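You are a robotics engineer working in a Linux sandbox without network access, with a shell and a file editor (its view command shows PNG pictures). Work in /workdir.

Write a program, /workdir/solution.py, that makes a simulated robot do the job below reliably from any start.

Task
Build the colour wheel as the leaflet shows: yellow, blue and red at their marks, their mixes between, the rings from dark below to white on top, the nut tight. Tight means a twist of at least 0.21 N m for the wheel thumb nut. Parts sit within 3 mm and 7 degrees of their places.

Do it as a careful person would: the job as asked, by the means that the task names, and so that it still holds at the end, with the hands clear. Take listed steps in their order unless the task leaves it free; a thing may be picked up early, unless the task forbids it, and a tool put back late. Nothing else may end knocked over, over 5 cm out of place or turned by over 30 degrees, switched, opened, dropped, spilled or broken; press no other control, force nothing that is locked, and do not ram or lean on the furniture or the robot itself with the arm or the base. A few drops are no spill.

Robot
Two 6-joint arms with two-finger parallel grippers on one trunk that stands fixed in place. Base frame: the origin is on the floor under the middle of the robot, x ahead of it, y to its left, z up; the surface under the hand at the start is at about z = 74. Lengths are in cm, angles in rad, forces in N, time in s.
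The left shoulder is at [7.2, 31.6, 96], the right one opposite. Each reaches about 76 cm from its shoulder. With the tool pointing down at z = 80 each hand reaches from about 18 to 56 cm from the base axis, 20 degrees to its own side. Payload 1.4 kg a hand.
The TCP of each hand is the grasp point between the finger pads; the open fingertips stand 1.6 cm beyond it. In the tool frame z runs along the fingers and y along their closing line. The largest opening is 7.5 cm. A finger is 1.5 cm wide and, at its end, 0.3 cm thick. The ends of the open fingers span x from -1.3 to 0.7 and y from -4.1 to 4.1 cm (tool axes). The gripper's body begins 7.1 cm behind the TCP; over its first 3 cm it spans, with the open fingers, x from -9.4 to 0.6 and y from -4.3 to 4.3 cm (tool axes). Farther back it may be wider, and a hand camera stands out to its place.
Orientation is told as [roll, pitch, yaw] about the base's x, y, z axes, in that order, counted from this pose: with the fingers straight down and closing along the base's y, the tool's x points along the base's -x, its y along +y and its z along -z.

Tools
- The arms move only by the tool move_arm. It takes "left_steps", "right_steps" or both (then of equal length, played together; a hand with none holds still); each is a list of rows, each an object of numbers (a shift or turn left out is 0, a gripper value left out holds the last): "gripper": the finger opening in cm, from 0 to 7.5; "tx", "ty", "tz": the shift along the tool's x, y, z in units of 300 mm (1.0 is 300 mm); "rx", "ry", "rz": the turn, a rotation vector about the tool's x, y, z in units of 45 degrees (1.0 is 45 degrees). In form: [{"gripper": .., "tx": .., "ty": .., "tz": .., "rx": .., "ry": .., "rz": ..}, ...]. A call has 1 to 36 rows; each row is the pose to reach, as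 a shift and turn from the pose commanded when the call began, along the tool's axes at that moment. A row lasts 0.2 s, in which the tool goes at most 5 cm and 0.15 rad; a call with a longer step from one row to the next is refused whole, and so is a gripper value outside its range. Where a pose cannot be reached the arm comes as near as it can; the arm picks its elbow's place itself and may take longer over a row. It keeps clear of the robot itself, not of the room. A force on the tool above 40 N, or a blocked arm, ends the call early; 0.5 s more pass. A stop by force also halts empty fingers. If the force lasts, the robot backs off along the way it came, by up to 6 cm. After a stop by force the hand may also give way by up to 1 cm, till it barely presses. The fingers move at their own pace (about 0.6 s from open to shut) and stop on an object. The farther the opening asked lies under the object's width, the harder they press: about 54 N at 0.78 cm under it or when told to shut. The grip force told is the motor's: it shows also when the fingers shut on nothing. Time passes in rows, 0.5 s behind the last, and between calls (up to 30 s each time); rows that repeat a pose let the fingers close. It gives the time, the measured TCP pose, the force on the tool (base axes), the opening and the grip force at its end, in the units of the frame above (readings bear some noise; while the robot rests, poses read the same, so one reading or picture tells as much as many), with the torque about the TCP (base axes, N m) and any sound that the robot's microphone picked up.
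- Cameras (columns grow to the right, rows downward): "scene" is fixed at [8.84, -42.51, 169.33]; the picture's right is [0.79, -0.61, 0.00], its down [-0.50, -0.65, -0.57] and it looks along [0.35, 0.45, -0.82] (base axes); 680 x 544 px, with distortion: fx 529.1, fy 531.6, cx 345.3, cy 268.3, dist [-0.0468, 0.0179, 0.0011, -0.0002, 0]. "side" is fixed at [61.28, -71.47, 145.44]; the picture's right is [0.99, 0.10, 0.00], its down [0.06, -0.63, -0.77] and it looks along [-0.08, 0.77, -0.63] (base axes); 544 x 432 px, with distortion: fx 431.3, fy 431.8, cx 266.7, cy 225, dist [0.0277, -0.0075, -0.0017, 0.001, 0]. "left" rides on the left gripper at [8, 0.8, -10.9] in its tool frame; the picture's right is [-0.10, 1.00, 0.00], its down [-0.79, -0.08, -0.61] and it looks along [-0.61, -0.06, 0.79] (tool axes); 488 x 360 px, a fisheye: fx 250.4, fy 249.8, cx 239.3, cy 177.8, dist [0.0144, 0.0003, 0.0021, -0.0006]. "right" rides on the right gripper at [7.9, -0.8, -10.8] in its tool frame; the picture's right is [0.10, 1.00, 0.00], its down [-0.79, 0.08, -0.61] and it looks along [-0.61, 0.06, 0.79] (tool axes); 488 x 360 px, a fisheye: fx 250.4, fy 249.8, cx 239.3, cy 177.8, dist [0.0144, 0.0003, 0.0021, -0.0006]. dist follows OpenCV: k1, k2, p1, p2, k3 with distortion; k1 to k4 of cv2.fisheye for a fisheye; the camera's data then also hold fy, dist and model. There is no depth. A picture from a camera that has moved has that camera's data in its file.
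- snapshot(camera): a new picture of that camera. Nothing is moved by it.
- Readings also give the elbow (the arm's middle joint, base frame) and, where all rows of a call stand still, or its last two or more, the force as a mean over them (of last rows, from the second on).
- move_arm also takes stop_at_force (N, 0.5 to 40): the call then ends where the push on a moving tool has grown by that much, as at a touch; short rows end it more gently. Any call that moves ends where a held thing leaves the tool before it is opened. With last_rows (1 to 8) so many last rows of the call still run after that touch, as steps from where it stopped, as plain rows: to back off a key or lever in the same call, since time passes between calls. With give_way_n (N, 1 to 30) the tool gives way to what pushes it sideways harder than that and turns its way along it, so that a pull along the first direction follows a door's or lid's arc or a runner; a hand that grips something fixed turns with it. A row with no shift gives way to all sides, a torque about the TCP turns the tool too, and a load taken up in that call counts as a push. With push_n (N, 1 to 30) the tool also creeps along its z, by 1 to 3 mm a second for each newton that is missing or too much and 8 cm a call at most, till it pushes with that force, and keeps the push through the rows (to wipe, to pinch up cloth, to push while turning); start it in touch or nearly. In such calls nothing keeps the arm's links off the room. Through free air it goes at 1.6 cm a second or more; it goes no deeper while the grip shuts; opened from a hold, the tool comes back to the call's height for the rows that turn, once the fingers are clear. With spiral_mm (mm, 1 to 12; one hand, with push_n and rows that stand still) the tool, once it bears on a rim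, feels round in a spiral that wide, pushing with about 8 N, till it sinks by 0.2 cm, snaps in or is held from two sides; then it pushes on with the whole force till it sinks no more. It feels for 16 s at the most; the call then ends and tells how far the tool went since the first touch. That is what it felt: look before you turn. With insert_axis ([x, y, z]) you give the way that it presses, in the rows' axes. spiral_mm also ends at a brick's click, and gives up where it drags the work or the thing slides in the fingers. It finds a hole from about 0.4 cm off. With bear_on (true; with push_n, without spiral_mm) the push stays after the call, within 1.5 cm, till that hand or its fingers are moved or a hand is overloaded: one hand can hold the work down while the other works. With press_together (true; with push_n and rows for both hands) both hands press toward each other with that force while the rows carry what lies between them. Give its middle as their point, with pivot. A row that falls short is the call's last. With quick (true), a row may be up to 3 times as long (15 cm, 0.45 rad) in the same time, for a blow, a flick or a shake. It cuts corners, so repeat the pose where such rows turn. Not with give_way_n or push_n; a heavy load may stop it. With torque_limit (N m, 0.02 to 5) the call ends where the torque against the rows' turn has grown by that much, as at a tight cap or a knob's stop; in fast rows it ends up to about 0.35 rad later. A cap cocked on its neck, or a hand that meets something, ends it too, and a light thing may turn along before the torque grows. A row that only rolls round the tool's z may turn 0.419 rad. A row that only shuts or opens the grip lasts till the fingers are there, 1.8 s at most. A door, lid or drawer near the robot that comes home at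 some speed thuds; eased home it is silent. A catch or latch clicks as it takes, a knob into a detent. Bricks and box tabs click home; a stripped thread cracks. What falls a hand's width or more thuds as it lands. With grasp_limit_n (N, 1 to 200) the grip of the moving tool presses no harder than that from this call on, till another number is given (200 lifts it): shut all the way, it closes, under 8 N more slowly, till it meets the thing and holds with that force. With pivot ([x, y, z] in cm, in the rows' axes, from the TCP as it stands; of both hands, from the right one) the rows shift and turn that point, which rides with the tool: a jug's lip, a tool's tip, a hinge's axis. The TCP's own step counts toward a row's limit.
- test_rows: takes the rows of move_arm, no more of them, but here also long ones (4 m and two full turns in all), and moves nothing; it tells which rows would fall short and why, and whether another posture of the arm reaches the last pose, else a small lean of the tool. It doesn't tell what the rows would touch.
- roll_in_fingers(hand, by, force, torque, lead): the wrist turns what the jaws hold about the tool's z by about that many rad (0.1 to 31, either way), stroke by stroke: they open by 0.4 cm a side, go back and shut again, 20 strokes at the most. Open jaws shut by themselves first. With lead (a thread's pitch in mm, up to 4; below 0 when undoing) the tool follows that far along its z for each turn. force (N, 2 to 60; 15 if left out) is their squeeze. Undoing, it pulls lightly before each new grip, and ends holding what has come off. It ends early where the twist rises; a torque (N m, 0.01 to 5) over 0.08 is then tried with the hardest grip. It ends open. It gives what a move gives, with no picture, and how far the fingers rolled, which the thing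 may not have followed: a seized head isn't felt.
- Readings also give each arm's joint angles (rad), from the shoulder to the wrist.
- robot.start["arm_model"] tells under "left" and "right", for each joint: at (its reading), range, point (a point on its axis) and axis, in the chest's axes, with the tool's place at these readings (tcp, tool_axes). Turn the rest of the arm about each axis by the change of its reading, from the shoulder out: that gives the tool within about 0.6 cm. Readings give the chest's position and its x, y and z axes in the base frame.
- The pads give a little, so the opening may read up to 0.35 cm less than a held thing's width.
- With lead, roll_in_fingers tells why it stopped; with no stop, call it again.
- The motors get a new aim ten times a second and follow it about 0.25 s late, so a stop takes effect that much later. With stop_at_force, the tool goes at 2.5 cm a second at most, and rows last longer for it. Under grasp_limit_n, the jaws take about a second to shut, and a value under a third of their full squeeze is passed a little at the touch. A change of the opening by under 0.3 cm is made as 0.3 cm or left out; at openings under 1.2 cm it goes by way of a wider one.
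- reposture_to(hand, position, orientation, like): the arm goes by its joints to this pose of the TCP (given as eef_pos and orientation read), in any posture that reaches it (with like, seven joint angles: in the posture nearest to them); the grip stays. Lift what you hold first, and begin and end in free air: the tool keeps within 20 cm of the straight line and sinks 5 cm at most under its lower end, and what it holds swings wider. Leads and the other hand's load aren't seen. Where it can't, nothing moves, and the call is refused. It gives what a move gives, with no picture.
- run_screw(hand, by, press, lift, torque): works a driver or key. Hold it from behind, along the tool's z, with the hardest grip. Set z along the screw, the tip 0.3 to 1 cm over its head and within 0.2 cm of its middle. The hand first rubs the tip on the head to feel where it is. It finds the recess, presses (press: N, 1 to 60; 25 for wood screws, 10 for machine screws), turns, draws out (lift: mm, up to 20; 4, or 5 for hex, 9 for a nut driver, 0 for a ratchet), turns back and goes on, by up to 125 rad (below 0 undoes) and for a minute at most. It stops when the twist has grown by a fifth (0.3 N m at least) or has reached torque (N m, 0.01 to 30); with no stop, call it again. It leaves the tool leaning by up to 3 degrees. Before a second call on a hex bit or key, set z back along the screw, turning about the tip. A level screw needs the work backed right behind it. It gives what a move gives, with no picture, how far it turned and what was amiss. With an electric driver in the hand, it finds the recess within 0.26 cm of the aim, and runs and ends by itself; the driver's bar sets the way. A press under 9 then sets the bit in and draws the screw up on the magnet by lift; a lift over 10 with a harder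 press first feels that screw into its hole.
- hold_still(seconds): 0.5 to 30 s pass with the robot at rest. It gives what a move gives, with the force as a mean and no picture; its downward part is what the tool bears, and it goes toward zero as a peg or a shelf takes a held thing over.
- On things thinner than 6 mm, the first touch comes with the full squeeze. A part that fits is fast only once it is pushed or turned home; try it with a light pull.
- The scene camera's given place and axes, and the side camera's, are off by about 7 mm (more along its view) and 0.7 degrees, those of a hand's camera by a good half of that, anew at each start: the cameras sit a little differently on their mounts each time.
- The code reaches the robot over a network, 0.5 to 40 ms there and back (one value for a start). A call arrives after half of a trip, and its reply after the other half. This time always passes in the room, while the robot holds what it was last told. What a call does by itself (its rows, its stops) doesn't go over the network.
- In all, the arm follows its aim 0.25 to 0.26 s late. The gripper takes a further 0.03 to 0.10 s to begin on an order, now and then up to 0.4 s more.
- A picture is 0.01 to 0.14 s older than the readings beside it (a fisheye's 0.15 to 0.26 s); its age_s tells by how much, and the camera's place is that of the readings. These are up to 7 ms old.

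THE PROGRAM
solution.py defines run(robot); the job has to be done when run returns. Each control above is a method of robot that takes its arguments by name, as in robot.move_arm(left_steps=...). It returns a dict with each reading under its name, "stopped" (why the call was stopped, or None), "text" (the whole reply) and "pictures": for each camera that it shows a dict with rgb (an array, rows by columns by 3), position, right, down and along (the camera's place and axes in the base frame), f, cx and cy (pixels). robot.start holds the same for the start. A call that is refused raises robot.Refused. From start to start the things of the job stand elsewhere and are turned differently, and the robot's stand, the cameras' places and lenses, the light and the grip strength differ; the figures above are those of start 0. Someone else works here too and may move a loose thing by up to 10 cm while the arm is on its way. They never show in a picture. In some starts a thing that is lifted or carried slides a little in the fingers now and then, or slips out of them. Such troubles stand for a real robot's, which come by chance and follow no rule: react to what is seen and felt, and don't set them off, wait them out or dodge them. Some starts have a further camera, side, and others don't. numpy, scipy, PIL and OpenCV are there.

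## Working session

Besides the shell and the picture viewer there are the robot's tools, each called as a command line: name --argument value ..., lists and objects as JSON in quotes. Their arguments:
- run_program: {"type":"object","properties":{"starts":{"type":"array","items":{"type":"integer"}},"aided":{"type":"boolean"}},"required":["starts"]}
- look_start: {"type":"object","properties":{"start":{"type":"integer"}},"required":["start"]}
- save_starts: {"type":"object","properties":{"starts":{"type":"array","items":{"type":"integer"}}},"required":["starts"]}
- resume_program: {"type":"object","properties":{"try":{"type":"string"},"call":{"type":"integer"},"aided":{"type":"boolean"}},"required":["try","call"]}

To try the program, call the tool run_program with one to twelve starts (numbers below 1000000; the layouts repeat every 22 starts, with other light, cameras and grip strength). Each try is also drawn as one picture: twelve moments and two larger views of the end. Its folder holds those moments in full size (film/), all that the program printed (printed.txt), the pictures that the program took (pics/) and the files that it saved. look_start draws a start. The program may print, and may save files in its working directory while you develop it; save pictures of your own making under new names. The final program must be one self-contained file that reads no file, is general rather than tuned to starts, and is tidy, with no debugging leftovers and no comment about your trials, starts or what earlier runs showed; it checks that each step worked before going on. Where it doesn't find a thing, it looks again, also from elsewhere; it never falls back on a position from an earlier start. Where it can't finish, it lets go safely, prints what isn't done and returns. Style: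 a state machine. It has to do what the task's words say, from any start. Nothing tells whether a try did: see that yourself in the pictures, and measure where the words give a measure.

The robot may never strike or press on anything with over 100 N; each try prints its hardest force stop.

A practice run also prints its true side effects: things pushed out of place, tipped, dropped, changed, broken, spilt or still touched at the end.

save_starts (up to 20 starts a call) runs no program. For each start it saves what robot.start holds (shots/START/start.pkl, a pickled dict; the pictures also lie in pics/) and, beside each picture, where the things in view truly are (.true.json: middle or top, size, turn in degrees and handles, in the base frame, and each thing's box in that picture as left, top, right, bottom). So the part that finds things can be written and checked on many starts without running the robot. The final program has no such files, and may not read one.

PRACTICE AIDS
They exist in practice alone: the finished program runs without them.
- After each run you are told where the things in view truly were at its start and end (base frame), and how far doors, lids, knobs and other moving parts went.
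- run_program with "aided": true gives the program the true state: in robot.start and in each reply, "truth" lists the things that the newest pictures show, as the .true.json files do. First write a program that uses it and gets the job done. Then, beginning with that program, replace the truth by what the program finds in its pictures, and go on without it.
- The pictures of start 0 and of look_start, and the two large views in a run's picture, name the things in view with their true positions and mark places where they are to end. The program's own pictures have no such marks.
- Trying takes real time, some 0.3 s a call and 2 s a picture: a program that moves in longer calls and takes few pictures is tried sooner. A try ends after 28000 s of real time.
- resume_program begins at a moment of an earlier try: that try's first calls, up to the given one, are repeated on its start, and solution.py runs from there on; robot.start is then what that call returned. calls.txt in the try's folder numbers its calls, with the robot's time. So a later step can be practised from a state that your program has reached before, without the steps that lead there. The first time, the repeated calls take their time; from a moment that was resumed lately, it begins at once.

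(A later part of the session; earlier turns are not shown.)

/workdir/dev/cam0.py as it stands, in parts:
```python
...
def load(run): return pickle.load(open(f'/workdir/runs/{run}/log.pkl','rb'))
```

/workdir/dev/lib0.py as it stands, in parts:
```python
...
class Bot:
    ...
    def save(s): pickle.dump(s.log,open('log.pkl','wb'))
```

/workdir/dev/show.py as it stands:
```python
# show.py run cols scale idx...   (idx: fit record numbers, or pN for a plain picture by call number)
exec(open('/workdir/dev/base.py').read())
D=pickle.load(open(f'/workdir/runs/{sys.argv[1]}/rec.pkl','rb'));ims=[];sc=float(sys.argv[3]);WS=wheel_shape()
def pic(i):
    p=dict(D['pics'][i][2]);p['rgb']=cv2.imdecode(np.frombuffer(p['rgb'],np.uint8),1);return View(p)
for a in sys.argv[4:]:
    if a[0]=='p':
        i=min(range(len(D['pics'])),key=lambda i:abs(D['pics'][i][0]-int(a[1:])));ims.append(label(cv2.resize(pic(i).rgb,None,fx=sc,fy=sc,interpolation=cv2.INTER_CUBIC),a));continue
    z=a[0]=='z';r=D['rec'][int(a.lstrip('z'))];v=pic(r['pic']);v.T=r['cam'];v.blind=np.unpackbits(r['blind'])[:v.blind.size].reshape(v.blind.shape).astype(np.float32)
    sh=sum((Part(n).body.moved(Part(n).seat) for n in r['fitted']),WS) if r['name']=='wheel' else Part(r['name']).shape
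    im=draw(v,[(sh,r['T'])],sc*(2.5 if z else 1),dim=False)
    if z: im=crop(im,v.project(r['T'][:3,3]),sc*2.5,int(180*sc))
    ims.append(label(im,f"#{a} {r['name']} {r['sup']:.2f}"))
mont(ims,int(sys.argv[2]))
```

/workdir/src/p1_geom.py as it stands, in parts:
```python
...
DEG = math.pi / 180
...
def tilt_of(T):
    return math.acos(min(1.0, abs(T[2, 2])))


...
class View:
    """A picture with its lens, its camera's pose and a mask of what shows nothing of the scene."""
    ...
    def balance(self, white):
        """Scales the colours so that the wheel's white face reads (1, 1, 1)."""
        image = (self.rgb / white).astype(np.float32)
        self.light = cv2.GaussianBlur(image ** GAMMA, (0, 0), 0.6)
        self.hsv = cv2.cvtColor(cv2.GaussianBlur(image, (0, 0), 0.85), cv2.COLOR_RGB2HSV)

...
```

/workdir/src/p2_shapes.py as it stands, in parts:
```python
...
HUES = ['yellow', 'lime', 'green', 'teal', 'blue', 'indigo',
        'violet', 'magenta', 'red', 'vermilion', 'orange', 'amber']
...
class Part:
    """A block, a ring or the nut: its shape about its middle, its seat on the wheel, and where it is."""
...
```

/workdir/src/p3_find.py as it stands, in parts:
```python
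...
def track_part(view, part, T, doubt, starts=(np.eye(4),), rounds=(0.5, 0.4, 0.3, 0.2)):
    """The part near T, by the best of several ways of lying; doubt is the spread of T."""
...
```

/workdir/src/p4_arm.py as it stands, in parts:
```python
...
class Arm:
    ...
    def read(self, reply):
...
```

View /workdir/v/b.png

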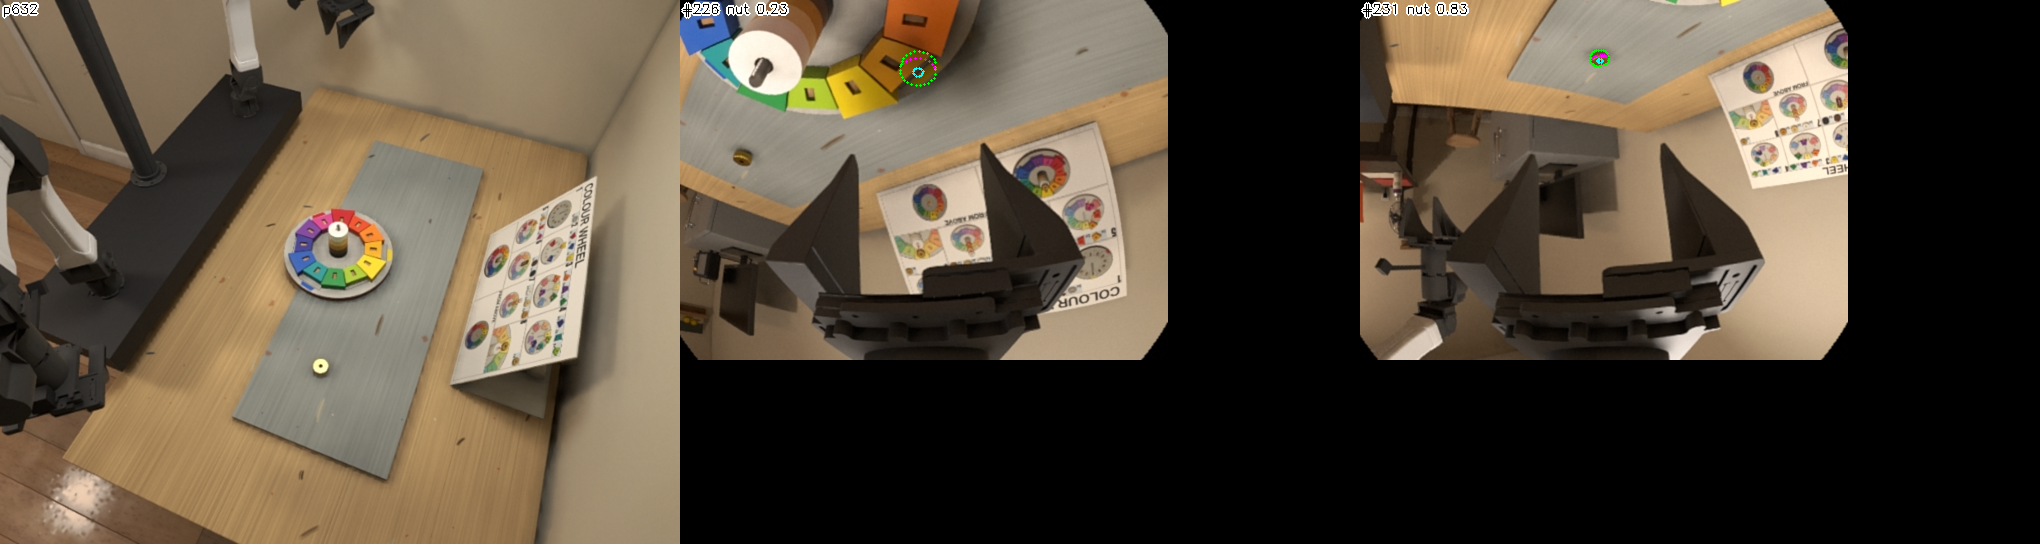

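View /workdir/v/a.png

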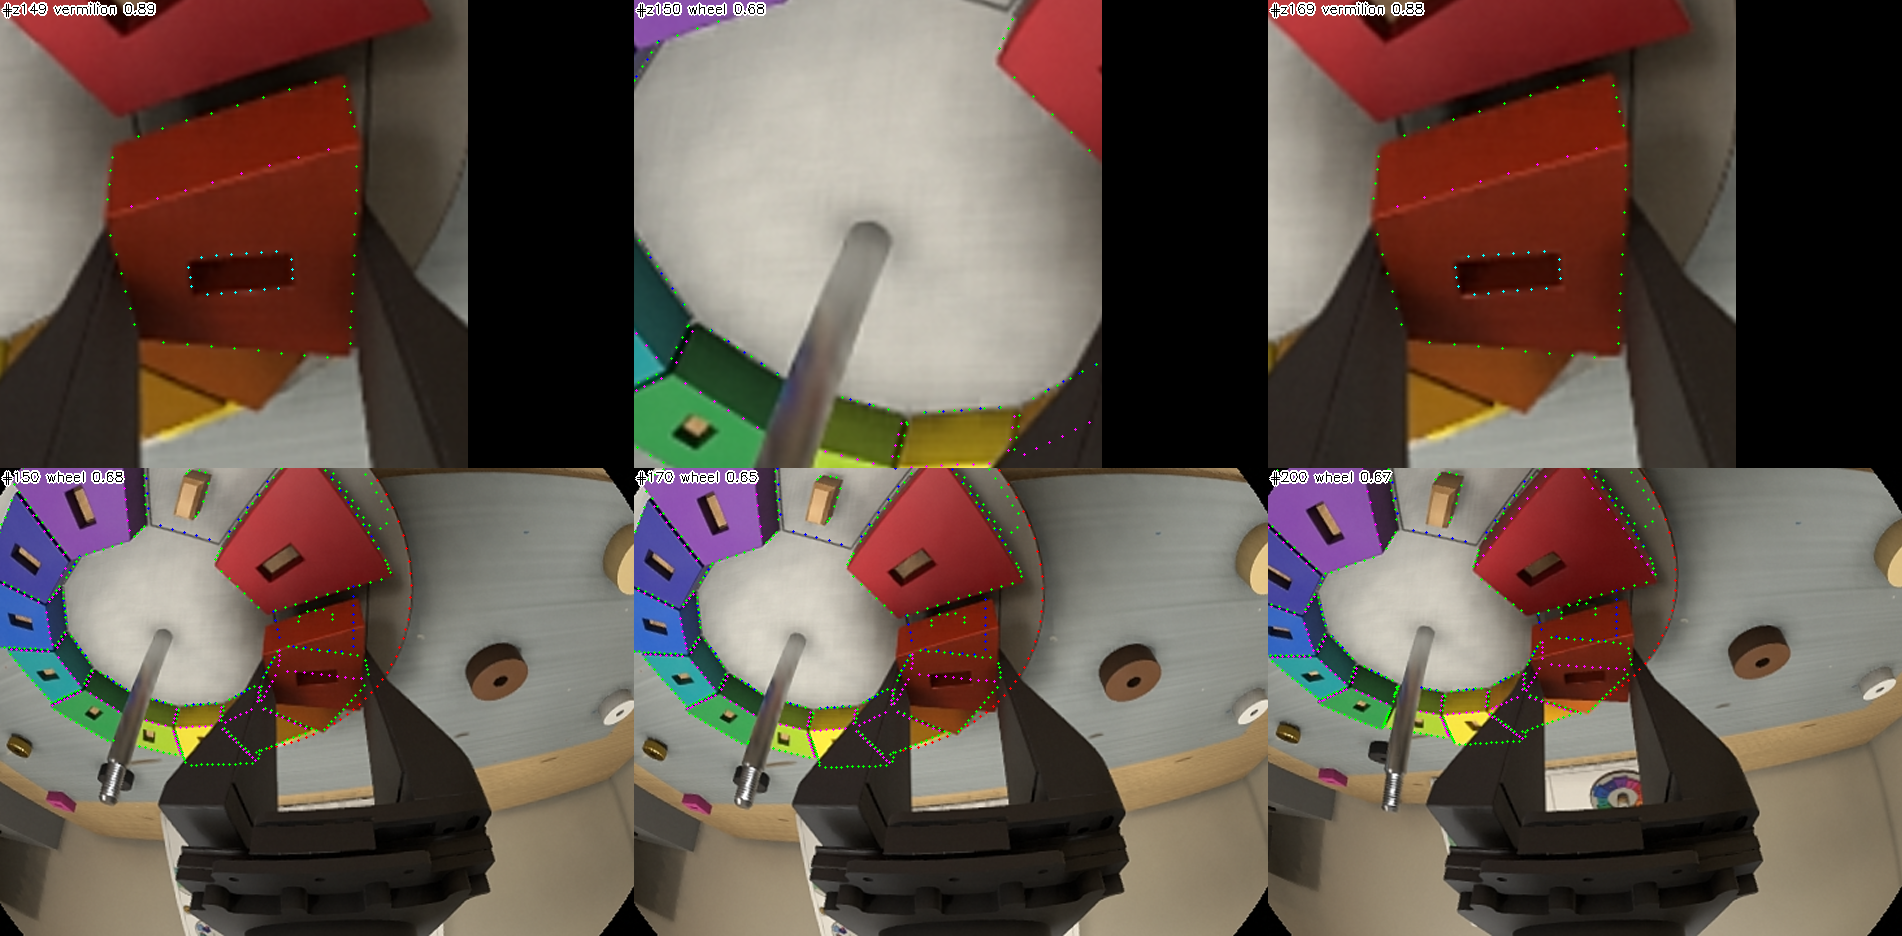

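```bash
cd /workdir; awk '/^S inspect white/{f=1} /^S inspect nut/{f=0} f' runs/021_start0/log.txt | grep -vE "^S (choose|decide)" | cut -c1-150 | sed -E 's/ +/ /g' | head -32; echo; awk '/^S inspect vermilion/{f=1} /^S inspect magenta/{f=0} f' runs/021_start21/log.txt | grep -B8 -A6 "^S recover" | cut -c1-170 | sed -E 's/ +/ /g'; grep -E "^S set_down" -A14 runs/021_start4/log.txt | grep -A14 "set_down vermilion c358" | cut -c1-150| sed -E 's/ +/ /g'
```

```text
S inspect white c486 t1310 a1 
 c487 l n26 at [57.55 49.74 87.48] miss [-0.06 -0.1 0.07 -0.31 -0.01 -0.29] op7.50 tw0.06
 #190 white 0.76/45 [-0.08 -0.09 0.04 0.33 -0.59 15.85]
S pick white c488 t1317 a1 left cost1.6 lean35 finalTrue op6.2 directTrue at[61.68 51.29 76. ] tilt0
 c489 l n6 at [61.22 51.09 81.34] miss [-0.02 -0.05 0.17 -0.02 -0.05 0.1 ] op6.21 tw0.00
 #191 white 0.75/46 [-0.04 -0.04 0.01 0.4 -1.19 1.41]
 c491 l n11 at [61.2 51.2 77.56] miss [-0. 0.11 0.18 -0.03 -0.18 -0.08] op6.21 tw0.01
 c492 grip (0, 200) op4.17 53.5
 c493 l n6 at [61.17 51. 79.9 ] miss [-0.05 -0.16 -0.66 -0.23 0.62 -0.16] op4.17 tw0.05
 #192 white 0.87/35 [ 0.01 -0.01 -0. -0.24 0.35 0.16]
S carry white c494 t1328 a1 
S fit_ring white c494 t1328 a1 
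 c495 l n18 at [43.07 16.95 92.07] miss [-0.09 -0.06 0.11 -0.3 0.23 -0.23] op4.17 tw0.00
 c496 l n11 at [42.95 16.93 89.17] miss [-0.21 -0.09 -0.29 0.18 0.6 -0.06] op4.17 tw0.00
 #193 white 0.12/4 [-0.41 0. -0.3 0.01 -0.58 -0.01]
 #194 white 0.20/8 [ -0.28 -0.01 -0.46 0.3 -12.42 -0.24]
S regrasp white c497 t1337 a1 
S carry white c497 t1337 a2 
S set_down white c497 t1337 a2 
 c498 l n25 at [48.35 43.8 80.28] miss [-0.24 -0.08 -0.28 -0.37 0.49 -0.08] op4.17 tw0.04
 #195 white 0.69/29 [ 0.02 -0. -0.02 -0.08 0.31 0.05]
 c500 l n9 at [48.2 43.9 77.43] miss [-0.4 0. 0.18 -0.11 0.76 -0.27] F [-0. -0. -1.5] op4.17 tw0.07
 c501 l n1 at [48.22 43.89 77.47] miss [ 0.02 -0.01 0.04 -0.04 -0.06 -0.04] op4.17 tw0.05
 c502 grip (5.67,) op5.67 0.1
 c503 l n7 at [48.33 43.86 80.99] miss [-0.03 0.16 -0.1 0.07 0.05 0.04] op5.67 tw0.04
S inspect white c503 t1355 a3 
 c504 l n18 at [50.45 44.64 88.4 ] miss [-0. 0.08 0.19 0.28 -0.09 0.19] op7.47 tw-0.06
 #196 white 0.83/39 [ 0.19 0.09 -0.24 0.92 -0.93 8.39]
S pick white c505 t1360 a3 left cost0.4 lean15 finalTrue op6.2 directTrue at[48.79 44.08 76. ] tilt0
 c506 l n11 at [48.45 43.9 80.77] miss [-0.14 -0.14 -0.37 -0.06 0.56 -0.16] op6.18 tw0.05
 #197 white 0.77/41 [-0.11 -0.17 0. 0.23 -0.25 0.93]
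 c508 l n11 at [48.5 43.84 77.36] miss [ 0.02 -0.03 0.01 -0.14 -0.19 -0.13] op6.18 tw0.02

S pick vermilion c474 t1179 a2 left cost7.7 lean40 finalFalse op6.9 directFalse at[65.63 47.91 74.9 ] tilt0
 c475 l n8 at [65.11 48.49 80.41] miss [-0.1 -0.02 0.41 -0.03 0.13 0.07] op6.88 tw-0.02
 #168 vermilion 0.99/68 [-0.08 -0.03 0.04 0.26 -1. 0.66]
 c477 l n11 at [65.1 48.67 76.53] miss [-0.02 0.2 0.29 0.15 0.02 0. ] op6.88 tw-0.03
 c478 l n11 at [65.23 48.34 76.25] miss [ 0.08 0.08 0.3 0.25 -0.04 -0.19] op6.88 tw0.03
 c479 grip (0, 15) op4.96 15.6
 REPLY move_arm stopped in row 5 (left hand): the held thing left the tool; the commanded pose is now the measured one []
 c480 l n6 at [65.41 48.54 76.67] miss [ 0.25 0.12 -2.1 0.05 -0.36 -0.17] op3.92 tw0.03
S recover vermilion c480 t1197 a3 
 c482 l n7 at [65.29 48.3 79.85] miss [-0.03 -0.21 -0.61 -0.28 0.52 -0.06] op3.92 tw0.03
 #169 vermilion 0.32/19 [ 0.42 0.01 0.21 0.15 -0.65 -0.41]
 #170 vermilion 0.48/31 [ 0.82 0.1 -0.38 1.27 0.82 -4.09]
S choose vermilion c483 t1201 a3 
S carry vermilion c483 t1201 a4 
S set_down vermilion c483 t1201 a4 
S set_down vermilion c358 t926 a1 
 c359 l n3 at [64.5 38.43 79.37] miss [-0.1 -0.2 -0.44 -0.21 0.38 0.13] op4.84 tw0.01
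 #139 vermilion 0.97/53 [ 0.01 0. 0.01 -0.24 0.15 -0.01]
 c361 l n8 at [64.78 38.48 76.9 ] miss [ 0.18 -0.16 0.39 -0.27 -0.27 0.24] F [-0. -0. -1.5] op4.80 tw0.05
 c362 l n1 at [64.85 38.52 77.03] miss [ 0.07 0.04 0.13 -0.08 -0.23 -0.02] op4.80 tw0.01
 c363 grip (6.3,) op6.28 0.1
 c364 l n7 at [64.75 38.44 79.62] miss [-0.2 -0.03 -0.98 -0.13 0.8 0. ] op6.28 tw0.02
S choose vermilion c364 t938 a1 
S inspect vermilion c364 t938 a2 
 c365 l n10 at [60.86 37.96 86.99] miss [-0.01 -0.03 -0.59 -0.26 0.43 -0.02] op7.49 tw-0.02
 #140 white 0.97/50 [ 0.24 -0.05 0.09 0.07 -0.94 10.77]
 #141 vermilion 1.00/68 [ 0.38 -0.08 0.18 0.21 -0.83 0.4 ]
S decide vermilion c366 t941 a2 
S pick vermilion c366 t941 a2 left cost5.5 lean40 finalFalse op6.8 directFalse at[65.65 38.38 76.1 ] tilt0
 c367 l n7 at [65.01 38.32 81.44] miss [-0.14 -0.17 0.24 -0.05 0.02 0.1 ] op6.79 tw0.06
```

```bash
cd /workdir; for n in 0 4 21; do echo == $n; grep -E "^S pick" runs/021_start$n/log.txt | sed -E 's/ +/ /g; s/S pick //; s/ c[0-9]+ t[0-9]+//; s/final//; s/direct//' | awk '{printf "%s; ", $0}' | sed -E 's/\[ /[/g; s/\.[0-9]+ /  /g; s/ +/ /g; s/True/T/g; s/False/F/g; s/cost/c/g; s/lean/L/g; s/ op[0-9]+//g; s/ [0-9.]+ ?\] / ] /g; s/right/r/g; s/left/l/g; s/ tilt0//g'; echo; done
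```

```text
== 0
red a2 r c3 L20 T F at[47 -1 ]; red a3 l c0 L10 T T at[27 3 ] tilt10; blue a1 l c4 L5 T T at[34 34 ]; yellow a1 l c1 L20 T T at[52 52 ]; orange a1 r c7 L40 F F at[65 -24 ]; orange a2 r c7 L40 F F at[65 -24 ]; orange a3 l c1 L10 T T at[27 -16 ]; violet a1 l c5 L30 T F at[60 34 ]; violet a2 l c0 L10 T T at[45 55 ]; green a1 l c1 L5 T T at[42 36 ]; indigo a1 r c2 L10 T T at[45 -31 ]; teal a1 l c0 L10 T T at[33 -7 ]; lime a1 r c3 L40 T T at[43 -10 ]; amber a1 l c0 L10 T T at[35 57 ] tilt17; vermilion a1 l c17 L85 F F at[71 51 ] tilt38; vermilion a2 l c0 L15 T T at[42 55 ]; magenta a1 r c11 L50 F F at[68 -5 ]; magenta a2 l c0 L10 T T at[31 0 ]; black a1 r c2 L40 T T at[60 -3 ]; umber a1 l c0 L15 T T at[51 36 ]; ochre a1 r c2 L40 T T at[52 -18 ]; sand a1 l c0 L15 T T at[40 45 ]; white a1 l c1 L35 T T at[61 51 ]; white a3 l c0 L15 T T at[48 44 ]; nut a1 r c3 L15 T F at[51 -12 ]; nut a2 l c0 L15 T T at[30 -4 ]; 
== 4
red a2 l c1 L30 T T at[39 -12 ]; blue a1 l c3 L15 T F at[51 49 ]; blue a2 l c0 L10 T T at[45 47 ]; yellow a1 l c5 L15 T F at[52 36 ]; yellow a2 l c2 L15 T T at[42 47 ]; orange a1 r c5 L40 T F at[63 -25 ]; orange a2 l c0 L15 T T at[31 -8 ]; violet a1 l c5 L35 F F at[61 27 ]; violet a2 l c0 L15 T T at[51 39 ]; green a1 l c1 L25 T T at[36 30 ] tilt13; indigo a1 r c0 L10 T T at[34 -25 ]; teal a1 r c1 L20 T T at[52 -12 ]; lime a1 r c1 L25 T T at[39 -35. ] tilt9; amber a1 l c3 L10 T F at[33 44 ]; amber a2 l c1 L15 T T at[33 47 ]; vermilion a1 l c5 L40 F F at[65 38 ]; vermilion a2 l c5 L40 F F at[65 38 ]; vermilion a3 l c0 L15 T T at[51 39 ]; vermilion a5 l c0 L15 T T at[42 47 ]; vermilion a7 l c0 L25 T T at[42 47 ]; vermilion a9 l c0 L0 T T at[42 47 ]; magenta a1 r c4 L40 T T at[68 -33 ]; black a1 r c1 L35 T T at[60 -11 ]; umber a1 l c0 L15 T T at[52 27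 ]; ochre a1 r c1 L25 T T at[51 -34 ]; sand a1 l c0 L15 T T at[43 36 ]; white a1 l c1 L30 T T at[61 45 ]; nut a1 r c3 L25 T T at[52 -21 ]; 
== 21
red a2 r c1 L25 T T at[34 -17 ]; blue a1 l c0 L15 T T at[51 44 ]; yellow a1 l c5 L10 T F at[42 42 ]; yellow a2 r c2 L35 T T at[27 27 ]; orange a1 r c5 L35 T F at[66 -28 ]; orange a2 l c0 L15 T T at[24 -8 ]; violet a1 l c5 L40 F F at[67 20 ]; violet a2 l c5 L40 F F at[67 20 ]; violet a3 l c0 L10 T T at[52 35 ]; green a1 l c3 L10 T F at[36 22 ]; green a2 r c10 L30 F F at[24 12 ] tilt10; green a3 r c0 L15 T T at[24 11 ]; indigo a1 r c4 L0 F F at[50 -44 ]; indigo a2 r c0 L5 T T at[30 -24 ] tilt10; teal a1 r c3 L10 T F at[42 -17 ]; teal a2 r c0 L10 T T at[42 -20 ]; lime a1 r c3 L10 T F at[37 -34 ] tilt21; lime a4 r c3 L0 T F at[32 -28 ]; lime a5 r c1 L20 T T at[33 -28 ]; lime a6 r c2 L35 T T at[33 -28 ]; lime a7 r c4 L20 T T at[33 -27 ]; amber a1 l c4 L10 T F at[34 35 ]; amber a2 l c1 L25 T T at[42 40 ]; vermilion a1 l c7 L40 F F at[65 47 ]; vermilion a2 l c7 L40 F F at[65 47 ]; vermilion a5 l c0 L15 T T at[51 40 ]; magenta a1 r c2 L40 T T at[65 -41 ]; black a1 r c1 L25 T T at[58 -17 ]; umber a1 l c0 L20 T T at[51 21 ]; ochre a1 r c0 L20 T T at[52 -36 ]; sand a1 l c0 L15 T T at[42 30 ]; white a1 l c1 L25 T T at[61 36 ]; nut a11 r c1 L25 T T at[50 -26 ] tilt5; 
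```

```bash
cd /workdir; cat > dev/t40.py <<'P'
# replays the wide (inspect) fits of runs with the current code
exec(open('/workdir/dev/base.py').read())
def views(run):
    D=pickle.load(open(f'/workdir/runs/{run}/rec.pkl','rb'))
    for r in D['rec']:
        def mk(r=r):
            p=dict(D['pics'][r['pic']][2]);p['rgb']=cv2.imdecode(np.frombuffer(p['rgb'],np.uint8),1);v=View(p)
            if r['white'] is not None: v.balance(r['white'])
            v.T=r['cam'];v.blind=np.unpackbits(r['blind'])[:v.blind.size].reshape(v.blind.shape).astype(np.float32);return v
        yield r,mk
if __name__=='__main__':
  for run in sys.argv[1:]:
    out=[];t=time.time()
    for r,mk in views(run):
        if r['name'] in HUES and len(r['args'])>1 and len(r['args'][1])==6 and r['args'][0][0]>0.75:
            v=mk();p=Part(r['name']);fs=[track_part(v,p,r['prior'],*r['args']) for _ in range(2)]
            out.append(f"{r['i']}{r['name'][:3]} {r['sup']:.2f}t{tilt_of(r['T'])/DEG:.0f}>"+'/'.join(f"{f.support:.2f}t{tilt_of(f.T)/DEG:.0f}" for f in fs))
    print(run,f'{time.time()-t:.0f}s',*out,sep='  ')
P
python dev/t40.py 021_start3 021_start21 & python dev/t40.py 021_start0 021_start4; wait
```

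```text
021_start0  7s  25red 0.96t1>0.96t1/0.95t1  29red 0.92t10>0.92t10/0.93t10  39blu 0.92t1>0.93t2/0.92t1  47yel 0.94t0>0.94t0/0.94t0  54ora 0.98t1>0.98t1/0.98t1  58ora 0.99t0>0.99t0/0.99t0  62ora 0.86t2>0.86t2/0.86t2  74vio 0.98t0>0.98t0/0.98t0  79vio 0.92t1>0.92t1/0.92t1  90gre 0.91t3>0.92t3/0.92t7  99ind 0.76t1>0.76t1/0.78t8  106tea 0.93t6>0.92t1/0.93t6  114lim 0.93t4>0.94t4/0.93t4  121amb 1.00t17>1.00t17/1.00t17  129ver 0.77t38>0.77t37/0.81t23  136ver 0.99t6>0.99t6/0.99t6  144mag 0.99t1>0.99t1/0.99t1  150mag 0.86t4>0.86t4/0.86t4
021_start4  8s  24red 0.88t5>0.87t2/0.86t5  31blu 0.99t0>0.99t0/0.99t0  35blu 0.97t0>0.97t0/0.97t1  46yel 0.91t1>0.91t1/0.91t1  51yel 0.93t2>0.93t2/0.92t2  59ora 0.99t1>0.99t1/0.98t1  63ora 0.76t2>0.76t2/0.76t2  71vio 0.97t0>0.98t0/0.97t0  76vio 0.96t0>0.96t0/0.96t0  84gre 0.99t13>0.99t13/0.99t13  92ind 0.79t3>0.79t2/0.79t3  104tea 0.99t1>0.99t1/0.99t1  111lim 0.98t9>0.98t9/0.98t9  118amb 0.79t1>0.91t9/0.96t10  122amb 0.92t1>0.92t1/0.92t1  136ver 1.00t1>1.00t1/1.00t1  141ver 1.00t1>1.00t1/1.00t1  146ver 0.97t1>0.97t1/0.97t1  166ver 0.95t0>0.95t0/0.95t0  186ver 0.96t0>0.96t0/0.96t0  206ver 0.94t0>0.95t1/0.94t0  215mag 0.93t1>0.93t1/0.93t1
021_start3  8s  24red 0.84t2>0.84t2/0.84t2  26red 0.01t1>0.01t1/0.01t1  27red 0.98t1>0.98t1/0.98t1  31red 0.91t3>0.91t3/0.91t3  41blu 0.96t4>0.96t3/0.96t4  50yel 0.94t0>0.94t0/0.94t0  63ora 0.97t1>0.97t1/0.97t1  67ora 0.90t1>0.94t0/0.90t2  76vio 0.59t27>0.87t16/0.58t27  78vio 0.55t32>0.57t31/0.58t31  80vio 0.59t31>0.60t31/0.59t31  82vio 0.58t32>0.58t32/0.58t32  84vio 0.58t32>0.59t32/0.58t32  86vio 0.58t32>0.58t32/0.58t32  88vio 0.56t33>0.55t33/0.55t33  90vio 0.56t33>0.56t33/0.55t33  92vio 0.55t37>0.49t30/0.52t29  94vio 0.54t31>0.54t31/0.45t33  96vio 0.55t31>0.56t31/0.55t32  98vio 0.58t32>0.56t32/0.56t32  100vio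 0.57t32>0.56t31/0.56t32  102vio 0.58t32>0.57t31/0.53t32
021_start21  10s  25red 0.79t2>0.79t2/0.79t2  33blu 0.96t1>0.96t1/0.95t0  40yel 0.92t1>0.92t1/0.92t1  44yel 0.86t3>0.86t3/0.86t3  51ora 0.97t1>0.97t1/0.97t1  55ora 0.93t6>0.94t6/0.93t6  62vio 0.96t1>0.96t1/0.96t1  68vio 0.95t1>0.95t1/0.95t1  75vio 0.96t0>0.96t0/0.96t0  83gre 0.96t5>0.71t5/0.96t5  88gre 0.79t10>0.79t6/0.80t10  92gre 0.76t6>0.75t5/0.73t4  100ind 0.77t1>0.76t1/0.77t1  105ind 0.72t10>0.74t10/0.68t0  113tea 0.89t2>0.89t2/0.89t2  117tea 0.93t2>0.95t3/0.95t3  124lim 1.00t21>1.00t21/1.00t21  126lim 0.04t21>0.04t21/0.05t21  127lim 0.80t0>0.80t0/0.80t0  131lim 0.78t0>0.79t0/0.78t0  133lim 0.91t1>0.92t1/0.92t1  135lim 0.92t1>0.92t1/0.92t1  151amb 0.82t0>0.83t0/0.83t0  156amb 0.93t1>0.94t1/0.94t1  163ver 0.98t0>0.97t0/0.97t0  167ver 0.97t1>0.97t1/0.97t1  173ver 0.97t1>0.97t1/0.97t1  180mag 0.90t2>0.90t2/0.90t2
```

```bash
cd /workdir; python dev/show.py 021_start21 4 0.9 z88 z92 z105 z127 88 92 105 127; cp v/a.png v/b.png;  python dev/show.py 021_start0 4 0.9 z29 z99 z129 z130 29 99 129 193; python -c "
from PIL import Image
a=Image.open('/workdir/v/a.png');b=Image.open('/workdir/v/b.png');c=Image.new('RGB',(a.width,a.height+b.height));c.paste(b,(0,0));c.paste(a,(0,b.height));c.save('/workdir/v/a.png')"
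```

```text
(no output)
```

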